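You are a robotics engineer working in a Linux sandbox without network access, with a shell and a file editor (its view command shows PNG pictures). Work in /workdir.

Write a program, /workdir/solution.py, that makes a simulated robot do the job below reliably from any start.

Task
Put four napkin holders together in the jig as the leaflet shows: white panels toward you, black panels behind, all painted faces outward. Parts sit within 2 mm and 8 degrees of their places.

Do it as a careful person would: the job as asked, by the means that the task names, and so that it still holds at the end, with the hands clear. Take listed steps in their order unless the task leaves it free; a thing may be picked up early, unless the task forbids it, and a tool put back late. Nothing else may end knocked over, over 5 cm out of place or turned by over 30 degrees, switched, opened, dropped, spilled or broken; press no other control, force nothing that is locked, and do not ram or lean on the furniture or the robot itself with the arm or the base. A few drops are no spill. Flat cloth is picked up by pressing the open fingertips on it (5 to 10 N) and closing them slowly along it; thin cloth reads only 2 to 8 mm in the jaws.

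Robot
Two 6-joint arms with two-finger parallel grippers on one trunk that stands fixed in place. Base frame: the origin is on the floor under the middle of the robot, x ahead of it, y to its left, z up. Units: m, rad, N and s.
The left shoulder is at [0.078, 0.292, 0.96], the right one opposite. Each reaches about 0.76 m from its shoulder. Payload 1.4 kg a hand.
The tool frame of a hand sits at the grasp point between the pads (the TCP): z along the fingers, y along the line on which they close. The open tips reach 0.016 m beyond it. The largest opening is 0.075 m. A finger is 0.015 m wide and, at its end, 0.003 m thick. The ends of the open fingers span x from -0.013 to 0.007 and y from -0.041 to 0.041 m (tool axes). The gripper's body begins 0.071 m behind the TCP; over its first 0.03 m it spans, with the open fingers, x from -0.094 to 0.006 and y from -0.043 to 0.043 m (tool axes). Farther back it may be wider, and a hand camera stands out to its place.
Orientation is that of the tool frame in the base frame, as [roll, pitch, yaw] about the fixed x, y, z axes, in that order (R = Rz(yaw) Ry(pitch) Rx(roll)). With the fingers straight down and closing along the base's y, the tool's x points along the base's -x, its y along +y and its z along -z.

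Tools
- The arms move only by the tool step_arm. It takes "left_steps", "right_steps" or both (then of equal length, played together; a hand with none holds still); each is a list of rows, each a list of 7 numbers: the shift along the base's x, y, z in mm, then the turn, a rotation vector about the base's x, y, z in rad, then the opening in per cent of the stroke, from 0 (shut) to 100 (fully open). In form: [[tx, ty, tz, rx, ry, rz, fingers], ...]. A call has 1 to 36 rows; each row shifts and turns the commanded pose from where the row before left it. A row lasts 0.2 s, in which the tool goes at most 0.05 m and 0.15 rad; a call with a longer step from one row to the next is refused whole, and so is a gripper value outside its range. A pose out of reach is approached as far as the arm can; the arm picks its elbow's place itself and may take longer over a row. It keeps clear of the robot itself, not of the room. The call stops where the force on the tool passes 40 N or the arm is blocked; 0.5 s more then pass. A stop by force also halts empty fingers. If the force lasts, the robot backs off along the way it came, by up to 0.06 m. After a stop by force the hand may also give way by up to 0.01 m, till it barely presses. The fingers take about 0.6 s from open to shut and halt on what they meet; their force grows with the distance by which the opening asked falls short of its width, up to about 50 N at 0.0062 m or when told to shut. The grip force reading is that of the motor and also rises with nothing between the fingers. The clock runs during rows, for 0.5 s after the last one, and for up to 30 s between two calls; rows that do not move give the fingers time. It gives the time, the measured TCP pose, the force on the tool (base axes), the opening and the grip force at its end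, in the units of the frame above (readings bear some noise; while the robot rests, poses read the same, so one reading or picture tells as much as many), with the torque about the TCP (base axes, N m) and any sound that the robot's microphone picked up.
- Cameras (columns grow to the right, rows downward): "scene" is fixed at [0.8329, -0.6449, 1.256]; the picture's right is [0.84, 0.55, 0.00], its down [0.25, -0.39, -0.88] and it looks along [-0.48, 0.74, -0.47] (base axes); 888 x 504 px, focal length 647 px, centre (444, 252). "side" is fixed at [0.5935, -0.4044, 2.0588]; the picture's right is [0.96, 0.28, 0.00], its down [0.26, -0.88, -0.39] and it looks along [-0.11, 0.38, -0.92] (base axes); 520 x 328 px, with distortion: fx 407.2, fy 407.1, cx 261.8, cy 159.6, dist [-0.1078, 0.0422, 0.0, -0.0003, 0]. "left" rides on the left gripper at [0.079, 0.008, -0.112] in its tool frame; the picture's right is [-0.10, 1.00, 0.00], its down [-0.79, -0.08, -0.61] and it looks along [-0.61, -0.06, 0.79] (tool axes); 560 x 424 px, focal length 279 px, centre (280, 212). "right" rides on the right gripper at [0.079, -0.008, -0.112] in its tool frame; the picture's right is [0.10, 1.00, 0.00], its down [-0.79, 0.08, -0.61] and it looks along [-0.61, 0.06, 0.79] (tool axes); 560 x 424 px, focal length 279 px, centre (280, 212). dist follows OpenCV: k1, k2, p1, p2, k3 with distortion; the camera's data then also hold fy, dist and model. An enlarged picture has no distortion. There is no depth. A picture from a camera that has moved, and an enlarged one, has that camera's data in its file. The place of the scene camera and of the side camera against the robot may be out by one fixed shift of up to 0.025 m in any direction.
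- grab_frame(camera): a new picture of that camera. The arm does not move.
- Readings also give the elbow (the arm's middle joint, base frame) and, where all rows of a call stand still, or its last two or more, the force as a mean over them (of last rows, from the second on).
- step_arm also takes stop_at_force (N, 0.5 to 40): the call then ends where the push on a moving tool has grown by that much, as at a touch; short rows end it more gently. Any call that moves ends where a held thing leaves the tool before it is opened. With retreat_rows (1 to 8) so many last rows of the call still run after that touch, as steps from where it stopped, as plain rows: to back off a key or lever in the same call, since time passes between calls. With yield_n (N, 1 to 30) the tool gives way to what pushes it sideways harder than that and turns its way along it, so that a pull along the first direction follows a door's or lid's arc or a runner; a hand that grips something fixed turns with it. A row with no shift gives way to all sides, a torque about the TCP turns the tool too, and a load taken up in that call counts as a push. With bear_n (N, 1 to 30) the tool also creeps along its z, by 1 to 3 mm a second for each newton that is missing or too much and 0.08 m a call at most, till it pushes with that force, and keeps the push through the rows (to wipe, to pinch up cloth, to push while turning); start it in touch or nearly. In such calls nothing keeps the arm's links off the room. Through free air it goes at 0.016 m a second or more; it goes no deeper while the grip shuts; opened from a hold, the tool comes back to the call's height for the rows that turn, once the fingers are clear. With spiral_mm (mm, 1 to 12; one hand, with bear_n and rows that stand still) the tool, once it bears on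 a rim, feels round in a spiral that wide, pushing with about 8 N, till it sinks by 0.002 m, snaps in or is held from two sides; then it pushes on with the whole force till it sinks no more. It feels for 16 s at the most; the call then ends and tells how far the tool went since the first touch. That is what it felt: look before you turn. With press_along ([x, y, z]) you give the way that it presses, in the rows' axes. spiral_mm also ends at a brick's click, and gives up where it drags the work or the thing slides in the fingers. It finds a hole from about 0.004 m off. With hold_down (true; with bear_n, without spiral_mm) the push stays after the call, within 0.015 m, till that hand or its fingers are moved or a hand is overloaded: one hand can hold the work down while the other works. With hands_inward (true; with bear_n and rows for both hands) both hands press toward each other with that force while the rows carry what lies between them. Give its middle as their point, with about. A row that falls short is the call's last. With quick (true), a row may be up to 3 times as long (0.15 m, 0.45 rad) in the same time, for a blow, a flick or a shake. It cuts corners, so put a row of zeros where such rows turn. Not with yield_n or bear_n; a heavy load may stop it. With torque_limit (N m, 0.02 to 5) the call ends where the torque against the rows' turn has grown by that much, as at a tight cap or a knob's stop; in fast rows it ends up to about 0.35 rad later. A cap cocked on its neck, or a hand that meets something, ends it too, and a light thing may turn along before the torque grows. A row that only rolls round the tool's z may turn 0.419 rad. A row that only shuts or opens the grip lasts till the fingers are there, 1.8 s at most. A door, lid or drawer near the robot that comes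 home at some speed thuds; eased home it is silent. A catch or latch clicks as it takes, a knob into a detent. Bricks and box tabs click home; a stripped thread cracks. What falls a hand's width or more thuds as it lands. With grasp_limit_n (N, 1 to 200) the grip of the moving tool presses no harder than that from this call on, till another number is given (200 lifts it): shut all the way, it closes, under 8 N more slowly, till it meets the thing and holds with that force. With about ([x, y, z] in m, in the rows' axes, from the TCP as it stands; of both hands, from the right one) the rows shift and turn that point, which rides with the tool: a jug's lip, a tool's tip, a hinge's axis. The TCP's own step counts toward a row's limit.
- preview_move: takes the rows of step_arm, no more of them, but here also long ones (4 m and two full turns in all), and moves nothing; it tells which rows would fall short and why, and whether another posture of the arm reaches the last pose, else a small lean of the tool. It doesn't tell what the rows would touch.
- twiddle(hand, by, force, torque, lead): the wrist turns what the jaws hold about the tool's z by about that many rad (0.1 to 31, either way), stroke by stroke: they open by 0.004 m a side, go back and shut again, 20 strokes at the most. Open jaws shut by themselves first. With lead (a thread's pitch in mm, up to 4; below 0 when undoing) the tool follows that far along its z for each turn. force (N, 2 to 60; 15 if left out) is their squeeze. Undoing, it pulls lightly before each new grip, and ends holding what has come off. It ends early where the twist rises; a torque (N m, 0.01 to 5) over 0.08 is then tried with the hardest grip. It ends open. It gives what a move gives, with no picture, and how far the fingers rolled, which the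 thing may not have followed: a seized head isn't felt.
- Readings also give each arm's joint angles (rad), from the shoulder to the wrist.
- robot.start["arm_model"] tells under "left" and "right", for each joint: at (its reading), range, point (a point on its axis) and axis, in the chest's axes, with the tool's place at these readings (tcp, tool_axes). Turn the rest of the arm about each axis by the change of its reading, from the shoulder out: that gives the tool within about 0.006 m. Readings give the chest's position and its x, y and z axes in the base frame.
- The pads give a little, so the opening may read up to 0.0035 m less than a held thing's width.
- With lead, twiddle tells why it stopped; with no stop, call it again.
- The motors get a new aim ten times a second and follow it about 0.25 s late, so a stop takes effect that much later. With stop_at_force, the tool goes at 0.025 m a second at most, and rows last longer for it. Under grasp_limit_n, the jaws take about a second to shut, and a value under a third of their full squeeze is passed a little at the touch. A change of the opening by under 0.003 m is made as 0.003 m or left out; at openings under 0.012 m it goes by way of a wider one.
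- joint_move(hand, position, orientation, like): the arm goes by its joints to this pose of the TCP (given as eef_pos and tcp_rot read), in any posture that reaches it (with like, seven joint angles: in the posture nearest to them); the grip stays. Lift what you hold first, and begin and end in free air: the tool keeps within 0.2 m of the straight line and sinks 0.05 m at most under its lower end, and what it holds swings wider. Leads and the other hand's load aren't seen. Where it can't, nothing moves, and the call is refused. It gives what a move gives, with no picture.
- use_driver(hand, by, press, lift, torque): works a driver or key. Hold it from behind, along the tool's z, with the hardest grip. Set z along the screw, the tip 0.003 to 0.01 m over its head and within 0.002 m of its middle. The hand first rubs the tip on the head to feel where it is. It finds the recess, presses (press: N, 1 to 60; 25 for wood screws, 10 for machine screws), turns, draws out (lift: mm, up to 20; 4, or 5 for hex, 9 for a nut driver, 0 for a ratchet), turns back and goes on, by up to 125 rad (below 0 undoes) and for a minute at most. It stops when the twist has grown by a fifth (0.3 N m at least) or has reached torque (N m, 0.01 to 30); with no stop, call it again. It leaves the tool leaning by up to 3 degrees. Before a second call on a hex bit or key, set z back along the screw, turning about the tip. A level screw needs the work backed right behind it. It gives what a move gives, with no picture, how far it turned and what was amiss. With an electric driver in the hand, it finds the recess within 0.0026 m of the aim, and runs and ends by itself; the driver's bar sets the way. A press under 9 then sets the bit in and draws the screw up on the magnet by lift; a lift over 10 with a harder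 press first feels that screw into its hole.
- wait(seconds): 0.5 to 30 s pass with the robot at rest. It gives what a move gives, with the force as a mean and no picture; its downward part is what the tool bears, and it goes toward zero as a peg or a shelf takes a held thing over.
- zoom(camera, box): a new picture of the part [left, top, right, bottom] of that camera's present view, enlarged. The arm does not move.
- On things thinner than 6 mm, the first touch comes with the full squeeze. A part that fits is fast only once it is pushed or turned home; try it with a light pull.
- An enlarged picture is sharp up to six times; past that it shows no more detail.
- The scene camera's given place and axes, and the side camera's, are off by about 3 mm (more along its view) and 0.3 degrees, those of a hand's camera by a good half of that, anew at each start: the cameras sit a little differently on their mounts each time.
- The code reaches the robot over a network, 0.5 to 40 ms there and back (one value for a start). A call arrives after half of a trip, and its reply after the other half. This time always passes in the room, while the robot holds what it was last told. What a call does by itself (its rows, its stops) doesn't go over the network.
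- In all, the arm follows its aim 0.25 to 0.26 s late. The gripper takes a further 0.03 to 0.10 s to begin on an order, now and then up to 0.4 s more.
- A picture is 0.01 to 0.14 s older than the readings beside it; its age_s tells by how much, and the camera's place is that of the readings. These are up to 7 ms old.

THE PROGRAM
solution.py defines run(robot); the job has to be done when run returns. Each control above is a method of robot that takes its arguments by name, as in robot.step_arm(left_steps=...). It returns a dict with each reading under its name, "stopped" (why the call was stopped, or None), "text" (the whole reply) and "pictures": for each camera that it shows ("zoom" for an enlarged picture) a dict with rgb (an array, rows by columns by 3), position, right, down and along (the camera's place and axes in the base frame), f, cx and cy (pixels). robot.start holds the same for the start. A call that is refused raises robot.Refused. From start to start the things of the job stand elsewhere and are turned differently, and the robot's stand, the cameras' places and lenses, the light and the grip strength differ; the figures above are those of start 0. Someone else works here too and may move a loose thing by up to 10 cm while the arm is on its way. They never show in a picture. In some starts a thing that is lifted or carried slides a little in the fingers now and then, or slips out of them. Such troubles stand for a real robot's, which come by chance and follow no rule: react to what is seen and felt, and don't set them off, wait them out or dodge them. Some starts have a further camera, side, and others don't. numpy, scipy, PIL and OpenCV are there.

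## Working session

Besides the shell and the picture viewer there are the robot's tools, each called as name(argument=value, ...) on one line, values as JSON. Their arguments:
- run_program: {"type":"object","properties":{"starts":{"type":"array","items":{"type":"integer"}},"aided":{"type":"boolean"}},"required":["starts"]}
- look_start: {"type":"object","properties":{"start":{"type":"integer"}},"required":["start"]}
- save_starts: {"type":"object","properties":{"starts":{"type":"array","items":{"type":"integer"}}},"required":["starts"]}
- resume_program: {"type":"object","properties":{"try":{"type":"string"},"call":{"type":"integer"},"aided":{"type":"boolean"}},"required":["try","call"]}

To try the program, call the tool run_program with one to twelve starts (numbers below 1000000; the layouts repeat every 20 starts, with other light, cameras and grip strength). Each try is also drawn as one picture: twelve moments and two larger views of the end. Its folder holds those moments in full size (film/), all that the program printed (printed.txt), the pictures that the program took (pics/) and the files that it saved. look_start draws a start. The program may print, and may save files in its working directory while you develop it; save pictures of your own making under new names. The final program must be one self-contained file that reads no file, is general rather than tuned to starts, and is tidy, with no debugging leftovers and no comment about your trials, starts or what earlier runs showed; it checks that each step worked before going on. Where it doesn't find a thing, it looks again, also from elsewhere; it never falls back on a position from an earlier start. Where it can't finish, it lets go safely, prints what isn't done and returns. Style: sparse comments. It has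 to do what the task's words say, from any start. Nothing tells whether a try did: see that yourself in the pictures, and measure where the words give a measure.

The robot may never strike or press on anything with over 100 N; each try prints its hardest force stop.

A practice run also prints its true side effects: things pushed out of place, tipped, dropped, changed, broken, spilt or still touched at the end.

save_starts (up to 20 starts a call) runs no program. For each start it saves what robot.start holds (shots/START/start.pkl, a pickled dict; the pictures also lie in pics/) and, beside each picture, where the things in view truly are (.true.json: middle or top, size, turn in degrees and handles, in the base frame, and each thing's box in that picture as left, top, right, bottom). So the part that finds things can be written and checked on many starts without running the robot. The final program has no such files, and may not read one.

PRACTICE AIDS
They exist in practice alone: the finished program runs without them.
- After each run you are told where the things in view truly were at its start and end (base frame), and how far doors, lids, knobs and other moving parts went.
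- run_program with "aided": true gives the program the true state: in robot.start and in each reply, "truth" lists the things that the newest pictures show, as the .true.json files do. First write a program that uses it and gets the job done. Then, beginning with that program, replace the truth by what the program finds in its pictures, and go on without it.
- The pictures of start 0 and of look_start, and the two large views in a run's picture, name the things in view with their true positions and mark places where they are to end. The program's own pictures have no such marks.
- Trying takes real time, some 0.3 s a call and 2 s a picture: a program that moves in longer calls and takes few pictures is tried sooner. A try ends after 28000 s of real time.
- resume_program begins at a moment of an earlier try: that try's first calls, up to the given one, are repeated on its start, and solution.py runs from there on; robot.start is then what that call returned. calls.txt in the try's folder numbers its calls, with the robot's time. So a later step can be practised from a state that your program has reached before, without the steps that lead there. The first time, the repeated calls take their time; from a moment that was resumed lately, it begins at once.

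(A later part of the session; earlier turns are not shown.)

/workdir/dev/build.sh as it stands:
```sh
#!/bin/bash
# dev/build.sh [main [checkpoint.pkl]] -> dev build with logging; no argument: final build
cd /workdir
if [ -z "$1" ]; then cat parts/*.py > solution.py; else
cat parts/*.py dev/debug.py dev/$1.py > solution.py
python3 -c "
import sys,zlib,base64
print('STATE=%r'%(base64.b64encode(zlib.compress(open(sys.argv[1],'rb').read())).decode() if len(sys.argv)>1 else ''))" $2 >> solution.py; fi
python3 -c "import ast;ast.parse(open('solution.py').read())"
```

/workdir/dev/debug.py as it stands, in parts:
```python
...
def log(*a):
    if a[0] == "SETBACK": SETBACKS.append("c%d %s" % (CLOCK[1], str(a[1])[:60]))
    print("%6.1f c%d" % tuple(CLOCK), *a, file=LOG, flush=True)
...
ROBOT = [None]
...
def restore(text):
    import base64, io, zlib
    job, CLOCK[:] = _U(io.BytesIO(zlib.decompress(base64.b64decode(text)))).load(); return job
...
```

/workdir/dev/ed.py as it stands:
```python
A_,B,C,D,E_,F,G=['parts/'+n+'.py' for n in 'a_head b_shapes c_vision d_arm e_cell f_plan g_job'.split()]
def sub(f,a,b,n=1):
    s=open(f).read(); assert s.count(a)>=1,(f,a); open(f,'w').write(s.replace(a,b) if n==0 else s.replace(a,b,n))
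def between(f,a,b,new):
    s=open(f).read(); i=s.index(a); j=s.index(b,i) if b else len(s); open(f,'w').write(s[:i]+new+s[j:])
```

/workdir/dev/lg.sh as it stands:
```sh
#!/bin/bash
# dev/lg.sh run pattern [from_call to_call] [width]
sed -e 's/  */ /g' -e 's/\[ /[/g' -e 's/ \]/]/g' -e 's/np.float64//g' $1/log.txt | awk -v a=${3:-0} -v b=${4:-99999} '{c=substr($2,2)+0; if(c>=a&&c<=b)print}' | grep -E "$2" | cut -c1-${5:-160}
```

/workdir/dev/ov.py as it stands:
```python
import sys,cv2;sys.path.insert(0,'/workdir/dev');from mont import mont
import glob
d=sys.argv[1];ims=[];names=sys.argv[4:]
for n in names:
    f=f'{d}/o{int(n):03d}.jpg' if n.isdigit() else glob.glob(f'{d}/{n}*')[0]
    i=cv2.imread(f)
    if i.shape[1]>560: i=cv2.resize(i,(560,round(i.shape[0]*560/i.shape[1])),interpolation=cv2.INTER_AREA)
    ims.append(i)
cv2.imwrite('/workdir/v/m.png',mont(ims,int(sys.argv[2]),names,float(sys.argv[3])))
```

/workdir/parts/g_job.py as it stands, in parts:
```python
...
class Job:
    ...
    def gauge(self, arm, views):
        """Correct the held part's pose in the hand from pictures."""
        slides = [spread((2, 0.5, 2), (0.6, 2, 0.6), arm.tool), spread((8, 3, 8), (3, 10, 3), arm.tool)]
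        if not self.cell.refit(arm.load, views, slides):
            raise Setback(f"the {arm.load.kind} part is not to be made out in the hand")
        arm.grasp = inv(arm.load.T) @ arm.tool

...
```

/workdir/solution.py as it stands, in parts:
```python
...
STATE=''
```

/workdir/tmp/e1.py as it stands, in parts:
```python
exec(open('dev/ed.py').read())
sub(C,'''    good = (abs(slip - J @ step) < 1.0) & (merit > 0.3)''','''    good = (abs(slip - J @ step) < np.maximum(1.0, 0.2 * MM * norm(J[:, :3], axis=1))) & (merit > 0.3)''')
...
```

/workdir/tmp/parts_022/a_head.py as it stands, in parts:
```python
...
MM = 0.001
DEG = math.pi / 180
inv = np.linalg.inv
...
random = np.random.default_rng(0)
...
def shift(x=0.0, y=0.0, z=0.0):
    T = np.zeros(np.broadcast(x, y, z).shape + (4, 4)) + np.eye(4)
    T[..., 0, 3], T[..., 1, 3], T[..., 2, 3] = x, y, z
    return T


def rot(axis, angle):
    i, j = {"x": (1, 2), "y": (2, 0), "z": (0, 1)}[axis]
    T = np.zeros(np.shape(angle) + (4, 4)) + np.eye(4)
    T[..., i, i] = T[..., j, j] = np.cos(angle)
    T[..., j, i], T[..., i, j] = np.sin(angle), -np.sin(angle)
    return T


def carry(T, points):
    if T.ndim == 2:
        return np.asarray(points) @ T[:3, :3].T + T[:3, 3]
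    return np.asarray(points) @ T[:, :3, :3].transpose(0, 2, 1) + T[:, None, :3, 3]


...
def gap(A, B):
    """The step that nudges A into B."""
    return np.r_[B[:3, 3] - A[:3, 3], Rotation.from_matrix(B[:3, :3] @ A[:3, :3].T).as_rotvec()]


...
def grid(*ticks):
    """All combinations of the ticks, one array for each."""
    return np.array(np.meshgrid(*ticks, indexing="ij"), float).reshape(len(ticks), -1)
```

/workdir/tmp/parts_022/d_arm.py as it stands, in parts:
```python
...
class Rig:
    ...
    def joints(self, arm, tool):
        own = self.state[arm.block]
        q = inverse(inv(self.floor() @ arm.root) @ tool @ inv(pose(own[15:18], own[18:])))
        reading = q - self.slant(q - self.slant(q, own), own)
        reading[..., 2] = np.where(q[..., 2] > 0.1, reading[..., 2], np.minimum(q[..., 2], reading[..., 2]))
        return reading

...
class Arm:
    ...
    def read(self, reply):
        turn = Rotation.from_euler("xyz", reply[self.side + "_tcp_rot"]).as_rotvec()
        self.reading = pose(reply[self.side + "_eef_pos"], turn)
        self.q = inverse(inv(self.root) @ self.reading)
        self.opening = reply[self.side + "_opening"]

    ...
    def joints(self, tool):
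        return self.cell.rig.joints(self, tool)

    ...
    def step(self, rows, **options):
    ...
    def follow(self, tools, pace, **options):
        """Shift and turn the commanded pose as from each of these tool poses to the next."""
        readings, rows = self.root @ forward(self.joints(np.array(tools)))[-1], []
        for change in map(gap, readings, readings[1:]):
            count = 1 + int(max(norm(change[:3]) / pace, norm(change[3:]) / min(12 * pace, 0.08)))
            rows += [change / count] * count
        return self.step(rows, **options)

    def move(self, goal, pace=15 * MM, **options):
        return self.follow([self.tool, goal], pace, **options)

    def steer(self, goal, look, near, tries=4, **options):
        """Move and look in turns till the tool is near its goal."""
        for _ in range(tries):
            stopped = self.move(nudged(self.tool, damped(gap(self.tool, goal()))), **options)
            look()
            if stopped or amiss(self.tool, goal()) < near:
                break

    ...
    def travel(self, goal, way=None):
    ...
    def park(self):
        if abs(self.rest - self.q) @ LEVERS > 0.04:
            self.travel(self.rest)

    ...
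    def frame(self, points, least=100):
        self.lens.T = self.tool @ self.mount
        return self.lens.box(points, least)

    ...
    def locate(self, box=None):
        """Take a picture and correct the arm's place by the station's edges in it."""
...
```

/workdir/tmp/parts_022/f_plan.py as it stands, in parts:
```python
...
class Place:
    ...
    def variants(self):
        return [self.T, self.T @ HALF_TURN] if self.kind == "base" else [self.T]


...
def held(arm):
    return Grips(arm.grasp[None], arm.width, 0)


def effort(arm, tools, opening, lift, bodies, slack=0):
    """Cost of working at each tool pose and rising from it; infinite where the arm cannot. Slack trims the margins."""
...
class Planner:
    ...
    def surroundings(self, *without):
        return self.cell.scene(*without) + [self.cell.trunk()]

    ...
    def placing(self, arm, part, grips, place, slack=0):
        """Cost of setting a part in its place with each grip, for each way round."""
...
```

View /workdir/v/m.png

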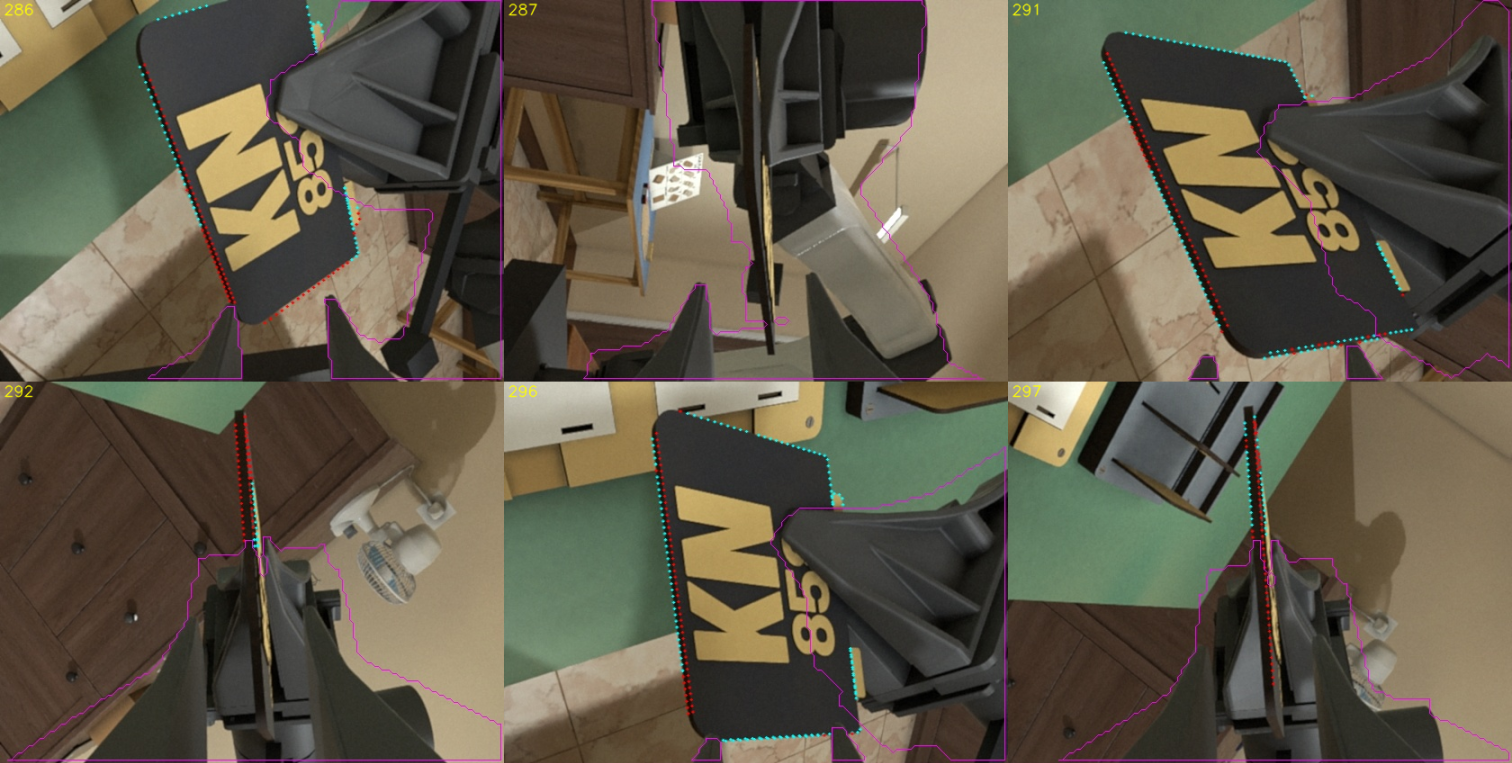

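```bash
cd /workdir; dev/lg.sh runs/023_start115 "fit black|SETB|HAND|LAY|cmd" 453 485 170; echo; dev/lg.sh runs/023_start109 "fit|SETB|HAND|PICK|CHOOSE|DRAG|cmd" 150 163 170; echo;  dev/lg.sh runs/023_start112 "fit|SETB|HAND|PICK|CHOOSE|DRAG|cmd" 140 150 170; dev/lg.sh runs/023_start112 "fit|SETB|HAND|PICK|CHOOSE|DRAG|cmd" 200 212 170
```

```text
 851.2 c453 fit black ['l453z'] 0.07 3 moved [-0.31 0.04 -0.43 -0.61 -0.48 0.37] at [86.68 -131.02 251.77 -88.34 -33.22 64.98] o309
 851.2 c453 fit black ['l453z'] 0.00 0 moved [0. 0. 0. 0. 0. 0.] at [86.99 -131.06 252.2 -87.56 -32.89 64.76] o310
 851.2 c453 SETBACK the black part is not to be made out in the hand
 851.2 c453 LAY_DOWN right 
 867.3 c455 l 72 cmd [-382.3 149.4 56.4 -83.5 95.3 119.7] got [-388.6 138.7 59.8 -90. 82.7 123.4] F [0. -1. -2.] open 27.0 
 877.8 c457 r 47 cmd [-83.9 40.5 -151.2 -71.4 -46. -14.3] got [-84.9 34.3 -147.5 -61.1 -54.9 -23.6] F [-0. 3. -1.] open 3.2 
 880.6 c458 r 11 cmd [-29.9 -45.8 -1. -18.8 -14.4 13.5] got [-29.6 -44.6 -1.4 -18.7 -14.9 12.9] F [-0. -4. 1.] open 3.2 
 881.5 c459 r 2 cmd [0.2 -0.6 1.4 0.1 0. 0.4] got [1.1 -0.9 0.9 -0. -0. 0.3] F [-1. 2. -2.] open 3.2 
 884.0 c461 r 8 cmd [-0.2 0.9 -42.4 0.4 -0.2 -0.] got [-0.7 1. -40. 0.6 -0. 0.] F [-0. -0. 1.] open 3.2 {'stop_at_force': 20}
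 884.9 c463 r 1 cmd [-0. 0. -2.1 -0.1 -0.2 0.] got [0.5 -0.8 -2.9 -0.2 -0. 0.] F [0. -2. 2.] open 3.2 {'stop_at_force': 20}
 886.5 c465 r 3 cmd [0. 0. 0. 0. 0. 0.] got [0.1 0.7 0.5 0.1 -0.5 0.2] F [-0. -1. 0.] open 12.2 
 888.2 c466 r 6 cmd [-0.1 -0.8 44.5 -0.1 0.5 -0.2] got [-0.2 -1.1 42.2 0.1 0.5 0.] F [-1. 2. -1.] open 12.2 
 892.2 c467 r 17 cmd [20.7 -6.4 49.9 7.2 49.8 -20.6] got [21.8 -7.7 45.8 5.4 50.2 -18.7] F [1. 2. -1.] open 12.2 
 893.1 c468 r 2 cmd [-0.6 -0.2 -0.2 0.3 0.2 -0.1] got [-1.1 -0.6 0.2 0.1 0.3 -0.] F [0. 2. -1.] open 12.2 
 902.2 c471 r 38 cmd [164.3 -309.2 153.1 -0.3 -28.3 21.7] got [169.9 -309.5 159.2 -1.5 -25. 23.3] F [2. 1. 2.] open 12.2 
 903.2 c472 r 2 cmd [1.4 -0.5 -1.6 -0.1 -0.3 0.1] got [2.2 -1.1 -1.1 -0.1 -0. -0.1] F [-1. 0. 1.] open 12.2 
 911.7 c474 l 37 cmd [258.5 -195. -154.3 -28.5 7. 33.5] got [256.9 -188.2 -155.1 -23.2 6.6 36.1] F [-0. -0. 0.] open 27.0 
 911.7 c475 fit black ['l475'] 0.00 0 moved [0. 0. 0. 0. -0. -0.] at [-298.53 -159.73 1.55 -52.38 -90.73 90.73] o316
 911.7 c475 fit black ['l475'] 0.00 0 moved [0. 0. 0. 0. 0. -0.] at [-298.53 -159.73 1.55 -52.38 -90.73 90.73] o317
 911.7 c475 fit black ['l475'] 0.00 0 moved [0. 0. 0. 0. -0. -0.] at [-358.29 -194.23 1.55 -80.93 46.72 -46.72] o318
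 911.7 c475 fit black ['l475'] 0.00 0 moved [0. 0. 0. -0. -0. 0.] at [-358.29 -194.23 1.55 -80.93 46.72 -46.72] o319
 911.7 c475 fit black ['l475'] 0.00 0 moved [0.01 0.02 0.01 0.04 0.01 -0.01] at [-337.51 -91.34 7.56 -69.25 -69.28 69.26] o320
 911.7 c475 fit black ['l475'] 0.00 0 moved [-0. 0. 0. 0. 0. -0.] at [-337.51 -91.34 7.56 -69.25 -69.28 69.25] o321
 911.7 c475 fit black ['l475'] 0.00 0 moved [0.04 0.09 0.04 0.13 -0.14 0.09] at [-406.47 -91.28 7.59 -69.12 69.18 -69.19] o322
 911.7 c475 fit black ['l475'] 0.00 0 moved [0. 0. 0. -0. 0. -0.] at [-406.47 -91.28 7.59 -69.12 69.18 -69.19] o323
 911.7 c475 fit black ['l475'] 0.00 0 moved [0. 0. 0. 0. -0. -0.] at [-342.75 -123.9 1.55 -33.83 -107.28 107.28] o324
 911.7 c475 fit black ['l475'] 0.00 0 moved [0. 0. 0. 0. 0. 0.] at [-342.75 -123.9 1.55 -33.83 -107.28 107.28] o325
 911.7 c475 fit black ['l475'] 0.00 0 moved [0. 0. 0. -0. 0. -0.] at [-382.33 -180.42 1.55 -86.94 27.41 -27.41] o326
 911.7 c475 fit black ['l475'] 0.00 0 moved [0. 0. 0. -0. -0. -0.] at [-382.33 -180.42 1.55 -86.94 27.41 -27.41] o327
 921.6 c477 l 37 cmd [-258.9 195.8 153.2 28.2 -6.8 -33.2] got [-258.3 188.1 152.7 22.9 -6.2 -35.8] F [1. 0. -1.] open 27.0 
 930.1 c479 r 37 cmd [-63.2 259.8 -147.6 4.1 35.8 -65.9] got [-68.2 260.5 -152. 4.8 27.9 -68.2] F [2. 1. 0.] open 12.2 
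 931.0 c480 r 2 cmd [-0.6 0.8 0.7 0.4 0.3 -0.5] got [-0.3 1.3 0.5 0.3 0.4 -0.5] F [-0. 0. 1.] open 12.2 
 939.9 c483 r 37 cmd [62.1 -259.6 147.6 -4.1 -36.2 66.1] got [67.7 -259.5 150.6 -4.8 -28.3 68.7] F [-1. 0. -1.] open 12.2 
 940.9 c484 r 2 cmd [0.2 -1.8 -0. -0.2 -0.5 0.3] got [0.2 -2.2 0.1 -0.2 -0.2 0.4] F [0. 1. 1.] open 12.2 
 948.0 c485 l 33 cmd [244.8 -112.5 -157.1 -28.5 3.7 31.8] got [241.7 -106.8 -157. -24.3 3.9 34.] F [-0. 1. 1.] open 27.0 

 307.1 c150 fit base ['l150z'] 1.00 180 moved [-0.08 -0.02 0.07 0. -0.2 0.01] at [-63.34 46.31 17.37 -0.35 -0.13 180.] o165
 309.1 c151 l 3 cmd [0. 0. 0. 0. 0. 0.] got [-0.4 0.1 -0.2 -0.1 -0.1 0.1] F [1. 0. 2.] open 58.8 
 310.8 c152 l 6 cmd [0.5 -0.1 45.2 0.1 0.1 -0.1] got [-0.4 -0.6 42.7 -0. 0.1 -0.1] F [0. -0. -1.] open 58.8 
 312.8 c154 fit base ['l154z'] 0.99 208 moved [-0.1 -0.02 -0.04 -0.03 0.03 0.03] at [-63.44 46.29 17.34 0.31 0.08 -179.97] o167
 312.8 c154 CHOOSE base [122.31 -164.83 5.4 -0.03 -0. 96.3] [(-39.8)] ('right', array([-3.6 , 0. , 12.31, 0. , 167. , 0.]), array([20.21]))
 312.8 c154 PICK right base 
 320.3 c155 l 32 cmd [-306.6 44.6 231.9 3.5 0.3 64.2] got [-311. 49.4 234.9 3.7 -0.6 64.4] F [1. 0. 2.] open 58.8 
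 321.2 c156 l 2 cmd [-0.9 -0.7 -1.7 0.2 -0.3 -0.2] got [-1.6 -2. -1.5 0.4 -0.2 0.1] F [-0. 1. 1.] open 58.8 
 322.5 c157 r 3 cmd [0. 0. 0. 0. 0. 0.] got [0.1 -0.1 -0.1 -0. 0. -0.] F [1. -0. 1.] open 69.6 
 329.3 c158 r 31 cmd [-42.6 269.1 -242.2 0.8 1.8 69.] got [-39. 274.9 -245.9 -0.4 2.4 69.] F [-1. 1. 0.] open 69.6 
 329.3 c160 fit base ['r160z'] 0.00 0 moved [0. 0. 0. 0. -0. 0.] at [122.31 -164.83 5.4 -0.03 -0. 96.3] o169
 329.3 c160 fit base ['r160z'] 0.02 7 moved [-0.31 3.85 4.39 4.64 1.9 -1.39] at [122. -160.98 9.79 5.05 -2.46 94.84] o170
 329.3 c160 SETBACK a base part is no longer where it was
 334.6 c161 r 22 cmd [-40.5 9.8 71. -16. -26.1 70.8] got [-41.4 13.3 72.3 -16.3 -23.9 71.6] F [-1. 1. -1.] open 69.6 
 337.2 c163 r 7 cmd [75.4 -1.6 6.3 2.8 0. -0.4] got [75.6 -2.1 7.7 2.2 0.1 -0.4] F [-0. -0. -1.] open 69.6 

 237.4 c141 fit base ['l141z'] 0.99 207 moved [-0.02 -0.06 -1.11 0.02 0.33 -0.01] at [-63.82 -46.07 17.58 0.28 -0.11 -179.56] o166
 237.4 c141 CHOOSE base [148.86 -170.99 5.54 -0.01 0. 166.26] [(40.5), (-59.3), (-59.4)] ('right', array([3.6 , -0. , 12.31, -178.84, 0. , 20.38]), array([0.64]))
 237.4 c141 PICK right base 
 245.7 c142 l 32 cmd [-311.1 133. 232. 1.4 -6.1 65.9] got [-305.6 143.4 230.5 1.3 -6.2 65.9] F [2. 1. 1.] open 58.8 
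 246.7 c143 l 2 cmd [-1.3 -1.7 -0.2 -0. -0.4 -0.1] got [-1.4 -0.9 0.2 -0. -0.4 0.2] F [1. 1. 2.] open 58.8 
 247.8 c144 r 3 cmd [0. 0. 0. 0. 0. 0.] got [0.5 -0.8 0.3 -0. 0.1 -0.1] F [-1. -1. -1.] open 70.0 
 256.6 c146 r 39 cmd [-14.8 271.6 -239. -0.8 3. -39.1] got [-13.6 272.9 -239.6 2. 1. -38.8] F [-1. -3. 1.] open 70.0 
 256.6 c148 fit base ['r148z'] 0.00 0 moved [0. 0. 0. 0. 0. 0.] at [148.86 -170.99 5.54 -0.01 0. 166.26] o168
 256.6 c148 fit base ['r148z'] 0.07 19 moved [-5.54 -18.81 13.5 -2.23 0.14 0.31] at [143.32 -189.81 19.04 -0.19 3.26 166.55] o169
 256.6 c148 SETBACK a base part is no longer where it was
 261.1 c149 r 17 cmd [25. -11. 89.4 12.6 20. -44.2] got [25.9 -11.7 86.1 13.2 19. -43.9] F [2. 1. -0.] open 70.0 
 262.1 c150 r 2 cmd [-1.8 0.2 0.8 -0. 0.2 -0.4] got [-3.1 -0.4 -0.2 0.1 0.5 -0.7] F [2. 1. 0.] open 70.0 
 343.6 c200 fit base ['r200z'] 1.00 293 moved [-0.09 -0.27 -0.49 -0.13 0.03 -0.04] at [206.18 -156.38 4.51 -0.02 0.38 165.61] o204
 345.0 c201 r 4 cmd [0.5 0.1 -17.1 -0.3 -0. -0.1] got [0.9 0.8 -17.5 -0.1 -0. -0.4] F [-2. -2. 4.] open 70.0 {'stop_at_force': 20}
 345.0 c202 fit base ['r202z'] 0.86 294 moved [0.45 -0.08 0.36 0.11 -0.16 0.07] at [206.62 -156.47 4.87 -0.23 0.19 165.69] o205
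 345.9 c203 r 1 cmd [0.1 -0.6 0.5 -0.1 -0.1 0.1] got [0.3 -0.3 0.6 -0.2 -0.1 0.1] F [3. 5. 3.] open 70.0 {'stop_at_force': 20}
 345.9 c204 fit base ['r204z'] 0.99 343 moved [0.4 -0.3 0.7 0.03 0.03 -0.05] at [207.02 -156.76 5.57 -0.18 0.15 165.64] o206
 346.7 c205 r 1 cmd [0.2 -0.7 0.6 0. 0. 0.] got [-0.3 0.1 0.4 0.1 -0.2 -0.1] F [3. 3. 1.] open 70.0 {'stop_at_force': 20}
 346.7 c206 fit base ['r206z'] 0.99 345 moved [-0.28 0.17 0.39 0.01 -0.04 -0.05] at [206.75 -156.59 5.96 -0.23 0.13 165.58] o207
 348.2 c207 r 3 cmd [0. 0. 0. 0. 0. 0.] got [-0.9 -1. -0.3 -0.3 0.2 0.] F [1. 1. 1.] open 48.8 
 349.8 c208 r 5 cmd [-0.1 -0.1 18.1 0. -0. -0.] got [-0.3 -0.7 15.5 -0.1 0.1 -0.] F [-0. 1. -1.] open 48.8 
 350.9 c209 SETBACK a base part is no longer where it was
 355.0 c210 r 18 cmd [26.5 -15.7 86.6 12.4 20.4 -45.] got [27.4 -15.9 84.8 12.9 19. -45.] F [2. 2. -1.] open 0.0 
 355.9 c211 r 2 cmd [-1.6 -0.1 -0.3 0.2 0.2 -0.1] got [-2.4 -0.9 -1.8 -0.2 0.2 -0.] F [1. 1. 1.] open 0.0 
 355.9 c212 fit base ['r212'] 0.86 42 moved [0.02 0.1 0.15 0.08 0.01 -0.04] at [445.79 -41.89 15.38 16.69 0.47 177.59] o209
 355.9 c212 fit base ['r212'] 1.00 106 moved [-1.39 1.12 1.72 0.94 1.03 -0.78] at [206. -157.84 6.72 1.65 -1.15 164.21] o210
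 355.9 c212 fit base ['r212'] 1.00 106 moved [0.27 -0.19 0.04 1.66 0.02 -0.08] at [206.26 -158.03 6.76 2.01 -3.52 164.11] o211
 355.9 c212 fit base ['r212'] 0.86 42 moved [-0.04 -0.02 0. 0. -0. 0.01] at [446. -41.83 15.13 16.69 0.47 177.6] o212
 355.9 c212 fit base ['r212'] 1.00 108 moved [0.1 -0.01 -0.01 0. 0. -0.02] at [206.31 -157.9 7.75 2.01 -3.52 164.09] o213
 355.9 c212 CHOOSE base [206.31 -157.9 7.75 2.01 -3.52 164.09] [(40.6), (-59.1)] ('right', array([-4. , -0. , 11.3, -180. , 0. , 0.]), array([0.89]))
 355.9 c212 PICK right base 
```

```bash
cd /workdir; dev/lg.sh runs/023_start115 "cam " 460 500 100; python3 dev/ov.py runs/023_start115 3 0.9 312 313 314 315 316 328
```

```text
 881.5 c460 cam r460 0.99 227 [0.19 0.23 -1.21 -0.18 0.11 -0.02] o311
 884.0 c462 cam r462 0.98 188 [0.29 0.49 0.07 0. -0.01 -0.13] o312
 884.9 c464 cam r464 0.99 181 [-0.48 0.05 -0.07 -0.02 -0.03 0.01] o313
 893.1 c469 cam r469 0.68 135 [-1.06 0.23 -0.93 0.02 -0.25 0.18] o314
 911.7 c475 cam l475 0.78 330 [0.41 0.75 0.79 0.17 -0.27 0.15] o315
 931.0 c481 cam r481 0.98 276 [-0.71 0.47 0.77 -0.07 -0.12 -0.2] o328
 948.0 c486 cam l486 0.83 359 [-0.05 0.51 1.14 0.04 -0.33 0.17] o329
 965.2 c491 cam r491 0.78 188 [0.71 0.97 -0.91 0.15 -0.29 -0.15] o330
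 981.0 c496 cam l496 0.87 248 [0.32 0.08 1.1 -0.1 -0.39 0.05] o331
 999.5 c500 cam r500 0.83 200 [-0.82 0.38 -0.1 -0.21 -0.16 -0.05] o332
```

View /workdir/v/m.png

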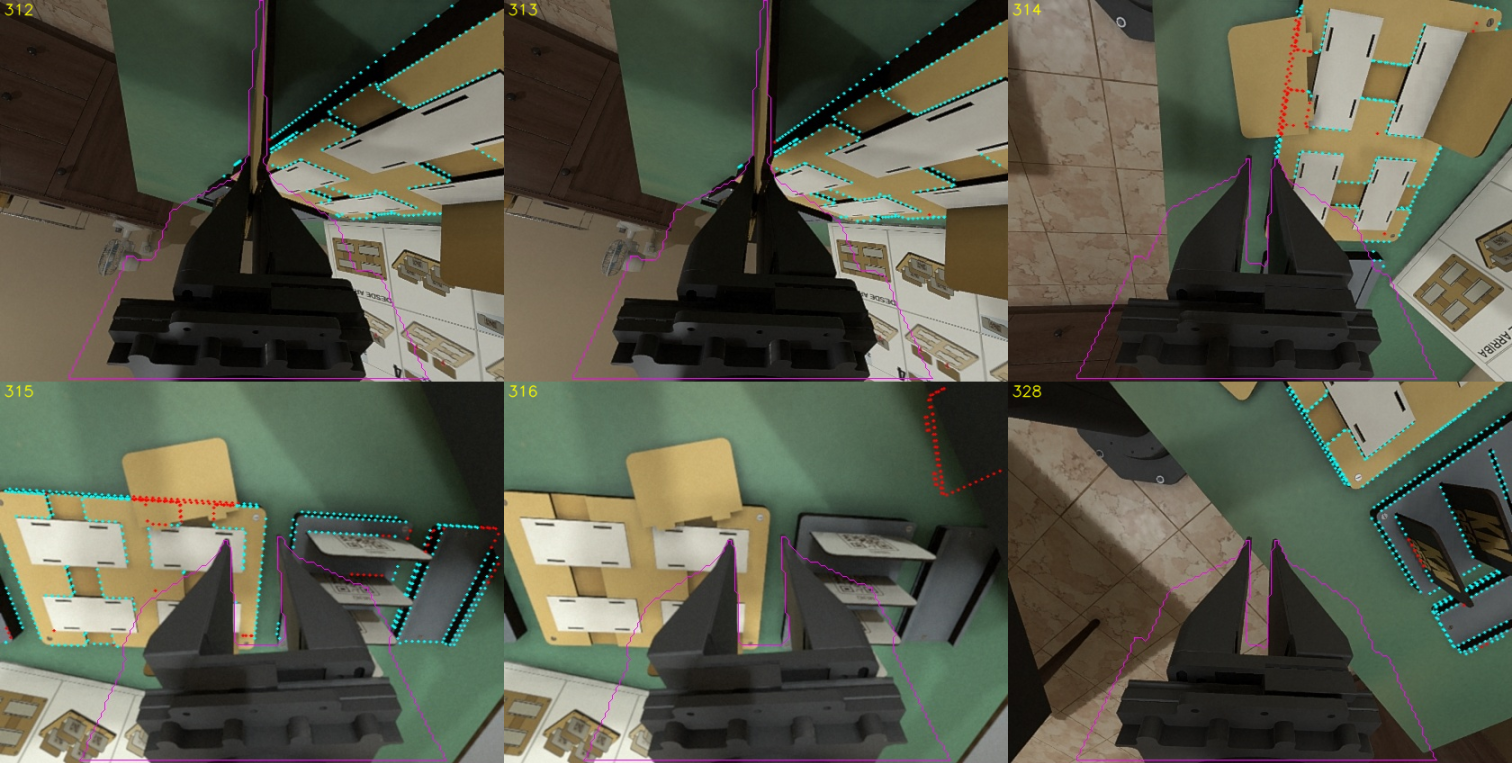

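```bash
cd /workdir; for r in runs/023*; do echo -n "$r "; dev/lg.sh $r " [lr] (19|2[0-9]|3[0-9]) cmd \[[-0-9. ]* -1[0-9]\.[0-9]* -?[3-6]\.|INSERT.*base" 0 9999 130 | awk '/INSERT/{printf " | "; next}{printf "%s ", $2}'; echo; done; dev/lg.sh runs/023_start112 "LOOK|HOLD|INS|FINAL|[0-9][0-9] cmd" 50 112 150;  dev/lg.sh runs/023_start115 "LOOK|HOLD|INS|FINAL|[0-9][0-9] cmd" 30 92 150
```

```text
runs/023_start100  | c48 c56  | c85 c95 c105  | c137 c145  | c206 
runs/023_start101  | c66  | c97  | c128 c135 c170  | c209 c219 
runs/023_start107  | c76 c86 c96 c106  | c176  | c238 c281  | c321 
runs/023_start109  | c64  | c101 c110  | c149  | c213 c493 
runs/023_start112  | c60 c72 c84 c94  | c108 c116 c124 c136  | c167 c178  | c228 c236 c246  | c331 c542 
runs/023_start115  | c45 c55 c65 c73  | c89  | c116 c126 c134  | c166  | c260 c425 c512 
 133.1 c51 HOLD left [3.31 0.14 11.42 178.64 0.43 -20.73] [0.18 inf 0.16 inf]
 133.1 c51 INSERT left base
 136.0 c52 l 11 cmd [45.3 105.7 12.6 0.7 -0.1 22.1] got [48.4 108.1 13.1 0.1 -0.4 21.4] F [-4. -1. 0.] open 48.8 
 137.0 c55 LOOK err [-2.14 -0.47 45.55 0.19 0.4 0.3]
 138.8 c57 LOOK err [0.18 -0.73 15.54 -0. 0.06 0.23]
 140.1 c59 LOOK err [-1.14 1.76 10.55 5.16 2.11 0.35]
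 145.9 c60 l 24 cmd [0.8 -0.8 -14.4 -5.2 -2.1 -0.2] got [-0.8 -1. -8.4 -5. -1.5 -0.3] F [-3. 0. 13.] open 48.8 
 145.9 c61 LOOK err [-1.51 1.22 4.12 0.31 0.09 0.14]
 147.8 c63 LOOK err [-0.81 1.13 11.29 0.34 -0.09 0.11]
 149.0 c65 LOOK err [-0.3 0.64 13.48 0.26 -0.05 0.07]
 150.5 c67 LOOK err [1.59 -3.58 12.91 -5.29 -2.59 -0.03]
 151.7 c69 LOOK err [4.01 -2.15 14.19 -5.24 -2.8 -0.26]
 152.9 c71 LOOK err [2.81 -1. 12.36 -4.94 -2.52 -0.11]
 158.8 c72 l 25 cmd [-2.3 0.3 -14.6 5. 2.5 -0.1] got [-1.9 -0.2 -9.8 4.7 2.4 0.4] F [-3. -2. 17.] open 48.8 
 158.8 c73 LOOK err [1.39 -1.89 3.99 -0.02 -0.13 0.15]
 160.6 c75 LOOK err [-1.33 -1.66 9.09 -0.1 0.5 0.15]
 161.8 c77 LOOK err [0.31 0.13 13.96 0.04 0.22 0.24]
 163.2 c79 LOOK err [-0.11 3.78 11.99 5.02 -2.53 0.01]
 164.5 c81 LOOK err [2.95 1.67 13.1 5.08 -2.88 -0.1]
 165.6 c83 LOOK err [2.7 1.26 11.5 4.99 -2.78 -0.18]
 171.6 c84 l 25 cmd [-2.4 -0.5 -14.5 -5. 2.8 0.3] got [-0.6 0.2 -8.2 -4.8 2.8 0.2] F [2. -0. 11.] open 48.8 
 171.6 c85 LOOK err [1.78 0.98 4.18 0.4 -0.2 0.07]
 173.4 c87 LOOK err [-1.11 0.07 12.9 0.23 0.32 0.09]
 174.6 c89 LOOK err [-0.69 -0.54 13.88 0.1 0.03 0.11]
 176.0 c91 LOOK err [-0.12 -2.49 13.44 -4.84 2.25 0.19]
 177.1 c93 LOOK err [-1.17 -0.98 12.39 -5.05 2.44 -0.21]
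 183.1 c94 l 25 cmd [1.1 0.2 -15.6 5.1 -2.4 0.1] got [-1.5 -1.5 -10.1 4.7 -1.8 0.2] F [-5. -2. 15.] open 48.8 
 183.1 c95 LOOK err [-2.24 -1.47 4.16 0.02 0.05 0.02]
 184.9 c97 LOOK err [-0.01 -1.09 9.9 -0.01 -0.33 -0.01]
 187.1 c99 HOLD left [2.84 0.02 10.18 -178.61 -0.56 19.07] [0.19 inf 0.17 inf]
 187.1 c99 INSERT left base
 189.1 c103 LOOK err [0.44 -1.57 44.41 -0.14 0.05 -0.03]
 190.9 c105 LOOK err [0.59 0.62 14.87 0.03 -0.27 0.09]
 192.3 c107 LOOK err [-0.97 -2.1 11.91 -4.62 2.45 -0.22]
 198.3 c108 l 25 cmd [0.8 1.5 -15.3 4.7 -2.4 0.1] got [-1.6 0.2 -9.2 3.6 -1.8 0.3] F [-3. -2. 15.] open 48.8 
 198.3 c109 LOOK err [-1.59 -2.02 4.14 -0.98 0.53 0.07]
 200.1 c111 LOOK err [0.34 -0.14 11.17 -0.94 0.06 0.02]
 97.4 c36 HOLD left [2.01 0.07 11. 179.58 -0.31 -10.06] [inf 0.19 inf]
 97.4 c36 INSERT left base
 102.4 c37 l 21 cmd [31.4 56.5 -1.1 -16. -11.3 81.2] got [29.8 56.2 -0.9 -12.6 -11.8 81.7] F [-4. -1. -0.] open 49.0 
 103.3 c40 LOOK err [0.63 -2.27 45.88 -0.36 -0.27 0.03]
 105.2 c42 LOOK err [1.28 -1.5 15.67 -0.32 -0.04 0.07]
 106.5 c44 LOOK err [-2.24 1.91 11.26 5.15 2.59 0.05]
 112.4 c45 l 25 cmd [1.9 -0.8 -13.8 -5.1 -2.6 -0.2] got [0.1 0.4 -8.9 -5. -2.2 0.1] F [-3. 0. 12.] open 49.0 
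 112.4 c46 LOOK err [-1.55 1.52 3.99 0.15 0.08 0.09]
 114.2 c48 LOOK err [-1.12 1.66 11.04 0.17 0.07 0.11]
 115.3 c50 LOOK err [-0.55 1.13 12.8 0.2 0.08 0.04]
 116.7 c52 LOOK err [-0.19 1.34 14.87 4.85 2.13 0.16]
 117.8 c54 LOOK err [-2.14 1.34 11.53 4.89 2.39 0.03]
 123.7 c55 l 25 cmd [1.9 -0.2 -14.2 -4.9 -2.3 -0.2] got [-0.5 0.5 -9.2 -4.8 -1.6 0.1] F [-3. 0. 12.] open 49.0 
 123.7 c56 LOOK err [-1.96 1.45 3.74 0.24 0.12 0.08]
 125.5 c58 LOOK err [-1.34 1.23 10.13 0.34 0.15 0.05]
 126.7 c60 LOOK err [-0.74 0.6 14.5 0.03 -0.26 0.01]
 128.0 c62 LOOK err [-0.82 1.13 13.55 4.66 2.16 0.04]
 129.1 c64 LOOK err [-1.85 1. 11.19 4.8 2.5 -0.05]
 135.0 c65 l 25 cmd [1.6 0.1 -13.9 -4.8 -2.4 -0.1] got [-0. 0.9 -8.3 -4.5 -2.3 0.2] F [1. 0. 12.] open 49.0 
 135.0 c66 LOOK err [-0.78 1.09 3.95 0.37 0.07 0.09]
 136.7 c68 LOOK err [-1.19 1.19 11.16 0.41 0.32 0.18]
 137.9 c70 LOOK err [0.4 0.49 13.75 0.22 -0.06 0.11]
 139.2 c72 LOOK err [1.81 -2.39 12.59 -5.04 -2.5 -0.1]
 145.2 c73 l 25 cmd [-1.2 1.2 -15.9 5. 2.4 0.3] got [-0.7 0.8 -11.8 5. 2.8 0.] F [-4. -1. 7.] open 49.0 
 145.2 c74 LOOK err [0.88 0.41 2.03 0.23 -2.48 0.01]
 147.0 c76 LOOK err [1.16 0.48 11.51 0.03 -2.2 -0.04]
 149.1 c78 HOLD left [1.26 0.03 11.11 -179.82 0.24 4.98] [inf 0.21 inf]
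 149.1 c78 INSERT left base
 151.5 c82 LOOK err [1.3 -0.3 46.76 -0.18 -0.15 0.2]
 153.3 c84 LOOK err [0.01 -0.54 14.48 -0.27 0.59 0.17]
 154.6 c86 LOOK err [-0.12 2.12 8.83 5.19 -1.79 -0.15]
 155.8 c88 LOOK err [1.87 2.37 10.01 5.14 -2.66 -0.15]
 161.5 c89 l 24 cmd [-1.4 -1.1 -13. -5.1 2.8 0.] got [-1.9 -2.2 -9.9 -5.4 3. 0.1] F [1. -1. 4.] open 49.0 
 161.5 c90 LOOK err [-0.36 -0.02 1.08 -0.14 0.78 0.02]
```

```bash
cd /workdir; dev/lg.sh runs/023_start109 "LOOK|HOLD|INS|FINAL|HAND|SETB|fit black|cmd" 655 682 170
```

```text
1376.7 c656 r 44 cmd [163.9 -376.8 60.7 -23. -49. 8.8] got [163.4 -381.8 71.9 -20.7 -46.5 16.7] F [-1. -1. -2.] open 24.0 
1377.7 c657 r 2 cmd [-0. -0.3 -1.9 -0.4 -0.2 -0.2] got [-0. -0.9 -1.7 -0.6 -0. 0.2] F [1. 1. 2.] open 24.0 
1383.6 c658 l 27 cmd [108.8 3.2 -9.6 -31.1 2. 1.8] got [110.6 2.9 -13. -30.1 2.6 0.7] F [-0. -1. 0.] open 3.0 
1385.3 c660 l 5 cmd [0.4 -0.4 -64.9 -0.8 -0.2 0.6] got [-0.6 -1.1 -63.6 -0.8 -0.2 0.9] F [-1. -0. 0.] open 3.0 
1395.3 c662 r 44 cmd [-53.5 366.8 -217.7 45.5 25.4 21.2] got [-51. 371.3 -227. 45.3 27.8 15.4] F [-1. -1. 0.] open 24.0 
1396.2 c663 r 2 cmd [0. 0.8 -0.4 0.4 0.1 0.4] got [0.5 0.8 -0.8 0.4 0.3 0.4] F [-1. -1. 1.] open 24.0 
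1396.2 c666 fit black ['l665z', 'r666z'] 0.44 107 moved [1.69 -0.74 -0.77 1.82 -0.26 -0.42] at [65.07 -26. 46.94 -0.26 -3.24 179.73] o465 o466
1396.2 c666 fit black ['l665z', 'r666z'] 0.41 96 moved [3.09 -0.8 -0.18 1.5 -3.66 -0.39] at [66.46 -26.06 47.53 -5.59 -2.75 179.69] o467 o468
1396.2 c666 SETBACK the black part is not to be made out in the hand
1396.2 c666 HOLD left [28.44 0. 56.08 -172.92 -0. 49.99] [0.17 0.16]
1396.2 c666 INSERT left black
1407.2 c668 r 44 cmd [53.2 -366. 218. -45.4 -25.6 -21.5] got [51.2 -370.2 226.6 -45.3 -28.1 -16.2] F [0. 1. 1.] open 24.0 
1408.9 c669 l 6 cmd [0.5 0.1 65.2 -0.3 -0.1 -0.3] got [-1. 0.7 63.9 -0.6 -0.1 -0.4] F [5. 1. 1.] open 3.0 
1409.8 c670 l 2 cmd [1.6 -0.6 1.2 0.3 -0. 0.1] got [3. -0.9 3.1 0.5 -0.3 -0.1] F [-1. 0. -0.] open 3.0 
1411.5 c672 l 5 cmd [-1.1 -0.7 -67. -0.3 0.3 -0.] got [-1.9 -0.4 -67.6 -0.5 0.6 0.1] F [-0. -0. 1.] open 3.0 
1421.6 c674 r 44 cmd [-44.9 344.8 -208.1 43.3 35. 10.2] got [-42.7 347.8 -215.9 42.3 36.5 4.1] F [-1. -1. 0.] open 24.0 
1422.5 c675 r 2 cmd [-0.3 2. -1.9 0.2 0.1 -0.] got [-0.5 2. -1.9 -0. -0. 0.1] F [-0. -2. -0.] open 24.0 
1422.5 c678 fit black ['l677z', 'r678z'] 0.43 114 moved [0.28 -0.9 0.79 1.73 -1.36 -0.76] at [63.19 -26.9 47.25 -1.49 -2.35 179.14] o475 o476
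1422.5 c678 fit black ['l677z', 'r678z'] 0.71 179 moved [1.61 -0.32 9.92 0. -15.61 0.18] at [64.52 -26.33 56.38 23.8 -0.34 -178.35] o477 o478
1422.5 c678 LOOK err [0.4 -0.84 38.9 -0.22 -15.2 0.06]
1422.5 c678 SETBACK the black part lies badly in the hand
1422.5 c678 HOLD left [16.45 -0.42 52.51 -178.05 0.17 26.04] [0.21 inf]
1422.5 c678 INSERT left black
1433.5 c680 r 44 cmd [45.1 -346.6 208.7 -43.4 -34.8 -10.4] got [42.7 -350.1 216.3 -42.1 -36.4 -4.2] F [-1. -1. -0.] open 24.0 
1434.4 c681 r 2 cmd [-0. -1.7 1.4 -0.5 0. -0.3] got [-0.3 -2.4 1.2 -0.6 0.3 -0.5] F [-1. -0. -1.] open 24.0 
1437.2 c682 l 11 cmd [-115.1 -2.5 63.1 -0.2 15.2 -0.3] got [-111.8 -1.3 63.3 -0. 14.6 -0.2] F [2. 1. -1.] open 3.0 
```

```bash
cd /workdir; ls runs/023_start112/k0*.pkl | head -4; ls runs/023_start115/k0*.pkl | head -3; cat > dev/main_x.py <<'EOF'
def checkpoint(job): pass
def run(robot):
    DUMP["fits"]=False; ROBOT[0]=robot
    job=restore(STATE); cell=job.cell
    arm=next(a for a in cell.arms if a.load); part=arm.load
    places=[p for p in job.steps[0] if not p.part]
    costs=[job.plan.placing(arm, part, held(arm), p, slack=1).min() for p in places]; place=places[np.argmin(costs)]
    way=np.argmin(job.plan.placing(arm, part, held(arm), place, slack=1)); home=place.variants()[way]
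    around = carry(place.T, grid((-0.06, 0.06), (-0.03, 0.03), (-0.005, 0.02)).T)
    def look():
        job.gauge(arm,[arm.locate(arm.frame(around,260))]); log("   LOOK err", gap(home, part.T)*U)
    def seated(): return carry(inv(home) @ part.T, grid((-0.05, 0.05), (-0.025, 0.025), 0).T)[:, 2].max() < 2.4 * MM
    arm.other.park(); arm.travel(arm.joints(shift(z=.045)@home@arm.grasp)); look()
    def hover():
        signs = np.array([(1, 1, 0), (1, -1, 0), (-1, 1, 0), (-1, -1, 0)])
        corners = shift(*(signs * [0.05, 0.025, 0] - [0, 0, 0.0055]).T)
        dips = home @ corners @ rot("x", -7 * DEG * signs[:, 1]) @ rot("y", 3.5 * DEG * signs[:, 0]) @ inv(corners)
        cost = effort(arm, shift(z=0.006) @ dips @ arm.grasp, 0.05, 0.01, job.plan.surroundings(), slack=1)
        k = np.argmin(cost + random.uniform(0, 0.2, 4))
        def tool(T, out, up):
            return shift(*(out * home[:3, :3] @ signs[k] + [0, 0, up]) * MM) @ T @ arm.grasp
        def corner(): return (part.T @ corners[k] - home @ corners[k])[2,3]
        arm.steer(lambda: tool(dips[k], -3, 7), look, 3 * MM, 2)
        for _ in range(3):
            arm.move(tool(dips[k], -3, 1.8), pace=2.5*MM); look(); log("   CORNER %.1f"%(corner()*1e3))
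            if corner() < 3.0*MM: break
        arm.follow([arm.tool, tool(dips[k], 4, 2), tool(home, 4, 1.5), tool(home, 3, -3), tool(home, 0, -3)], 2 * MM)
        look()
    def spiral():
        arm.steer(lambda: shift(z=.0065)@home@arm.grasp, look, 1.5*MM, 3)
        arm.step(np.zeros((3,6)), bear_n=6, spiral_mm=4, press_along=[0,0,-1]); look()
    for f in [hover,spiral]*2+[hover]*5+[spiral]*2:
        arm.steer(lambda: shift(z=.014)@home@arm.grasp, look, 4*MM)
        t=list(CLOCK); f(); print(f.__name__, seated(), "%.0fs %d calls"%(CLOCK[0]-t[0],CLOCK[1]-t[1]), gap(home, part.T)*U, "F", cell.reply[arm.side+"_ft_force"])
        arm.move(shift(z=0.016) @ arm.tool, pace=5 * MM); look()
EOF
dev/build.sh main_x runs/023_start112/k0051.pkl
```

```text
runs/023_start112/k0034.pkl
runs/023_start112/k0051.pkl
runs/023_start112/k0099.pkl
runs/023_start112/k0141.pkl
runs/023_start115/k0021.pkl
runs/023_start115/k0036.pkl
runs/023_start115/k0078.pkl
```

resume_program(try="023_start112", call=51)

```text
start 112: the program ran to its end; ended at 306 s after 129 calls; force stops 0; side effects: nh base0 is still touched; picture: runs/024_start112/film.png
truly, at the start (base frame, m): white panel middle [0.257, 0.158, 0.783], turned -45.0 degrees; white panel middle [0.291, 0.192, 0.783], turned -45.0 degrees; white panel middle [0.325, 0.226, 0.783], turned -45.0 degrees; white panel middle [0.358, 0.26, 0.783], turned -45.0 degrees; white base middle [0.281, 0.016, 0.743], turned -67.0 degrees; white base middle [0.238, 0.344, 0.758], turned -47.0 degrees; black panel middle [0.582, -0.168, 0.783], turned -45.0 degrees; black panel middle [0.616, -0.134, 0.783], turned -45.0 degrees; black panel middle [0.649, -0.1, 0.783], turned -45.0 degrees; black panel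 middle [0.683, -0.066, 0.783], turned -45.0 degrees; white base middle [0.756, -0.299, 0.752], turned -47.0 degrees; white base middle [0.455, -0.18, 0.743], turned 121.0 degrees
truly, at the end (base frame, m): white panel middle [0.257, 0.158, 0.783], turned -45.0 degrees; white panel middle [0.291, 0.192, 0.783], turned -45.0 degrees; white panel middle [0.325, 0.226, 0.783], turned -45.0 degrees; white panel middle [0.358, 0.26, 0.783], turned -45.0 degrees; white base middle [0.39, 0.06, 0.767], turned -45.0 degrees; white base middle [0.238, 0.344, 0.758], turned -47.0 degrees; black panel middle [0.582, -0.168, 0.783], turned -45.0 degrees; black panel middle [0.616, -0.134, 0.783], turned -45.0 degrees; black panel middle [0.649, -0.1, 0.783], turned -45.0 degrees; black panel middle [0.683, -0.066, 0.783], turned -45.0 degrees; white base middle [0.756, -0.299, 0.752], turned -47.0 degrees; white base middle [0.455, -0.18, 0.743], turned 121.0 degrees; leaflet middle [0.703, 0.261, 0.873], turned -57.0 degrees
hover False 10s 10 calls [-0.81 -0.52  3.01 -0.24 -3.19 -0.16] F [-2.3, 2.7, 12.0]
spiral False 20s 6 calls [ 0.39  2.07  3.09  1.99 -0.12 -0.07] F [-1.0, 0.5, 9.5]
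hover True 8s 8 calls [-0.61 -0.45  1.14  0.62  0.24  0.06] F [-2.5, 1.0, 7.4]
spiral False 20s 6 calls [-0.72 -0.42  1.73  0.87 -0.86  0.  ] F [4.0, -2.1, 7.5]
hover False 7s 6 calls [-0.44  0.67  2.27 -0.54  0.27  0.09] F [-4.2, 2.9, 8.5]
hover False 8s 8 calls [ 0.66  0.6   2.9   0.52  2.67 -0.19] F [-2.8, 0.1, 12.3]
hover False 7s 6 calls [-0.47 -0.51  2.35  0.77 -0.16  0.04] F [-4.1, 1.1, 8.7]
hover False 8s 8 calls [-0.63 -0.52  2.86 -0.54 -3.13 -0.03] F [-3.2, 2.6, 11.2]
hover False 8s 8 calls [-0.35 -0.39  2.23 -0.02  0.33  0.12] F [-3.9, 1.2, 10.8]
spiral False 20s 6 calls [ 0.15  0.63  2.93  1.79  0.79 -0.76] F [1.8, -1.1, 9.1]
spiral False 20s 6 calls [ 0.27  0.3   3.08 -0.12  1.05 -0.47] F [0.0, -0.8, 9.2]
```

```bash
cd /workdir; python3 - <<'EOF'
exec(open('dev/ed.py').read())
f='dev/main_x.py'
between(f,'    def hover():','    def spiral():','''    def hover():
        signs = np.array([(1, 1, 0), (1, -1, 0), (-1, 1, 0), (-1, -1, 0)])
        corners = shift(*(signs * [0.05, 0.025, 0] - [0, 0, 0.0055]).T)
        edges = home @ corners @ rot("x", -7 * DEG * signs[:, 1]) @ inv(corners)
        dips = edges @ corners @ rot("y", 3.5 * DEG * signs[:, 0]) @ inv(corners)
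        cost = effort(arm, shift(z=0.006) @ dips @ arm.grasp, 0.05, 0.01, job.plan.surroundings(), slack=1)
        k = np.argmin(cost + random.uniform(0, 0.2, 4))
        def tool(T, along, across, up):
            return shift(*(home[:3, :3] @ (signs[k] * [along, across, 0]) + [0, 0, up]) * MM) @ T @ arm.grasp
        def corner(): return (part.T @ corners[k] - home @ corners[k])[2,3]
        arm.steer(lambda: tool(dips[k], -3, -3, 7), look, 3 * MM, 2)
        for _ in range(3):
            arm.move(tool(dips[k], -3, -3, 1.2), pace=2.5*MM); look(); log("   CORNER %.1f"%(corner()*1e3), signs[k], way)
            if corner() < 2.5*MM: break
        H=1.2
        arm.follow([arm.tool, tool(dips[k], 3.5, -3, H), tool(dips[k], 0, -3, H), tool(edges[k], 0, -3, H)], 2*MM); look()
        arm.follow([arm.tool, tool(edges[k], 0, 3.5, H), tool(edges[k], 0, 0, H), tool(home, 0, 0, H), tool(home, 0, 0, -3)], 2 * MM)
        look()
''')
sub(f,'[hover,spiral]*2+[hover]*5+[spiral]*2','[hover]*10')
EOF
dev/build.sh main_x runs/023_start112/k0051.pkl
```

```text
(no output)
```

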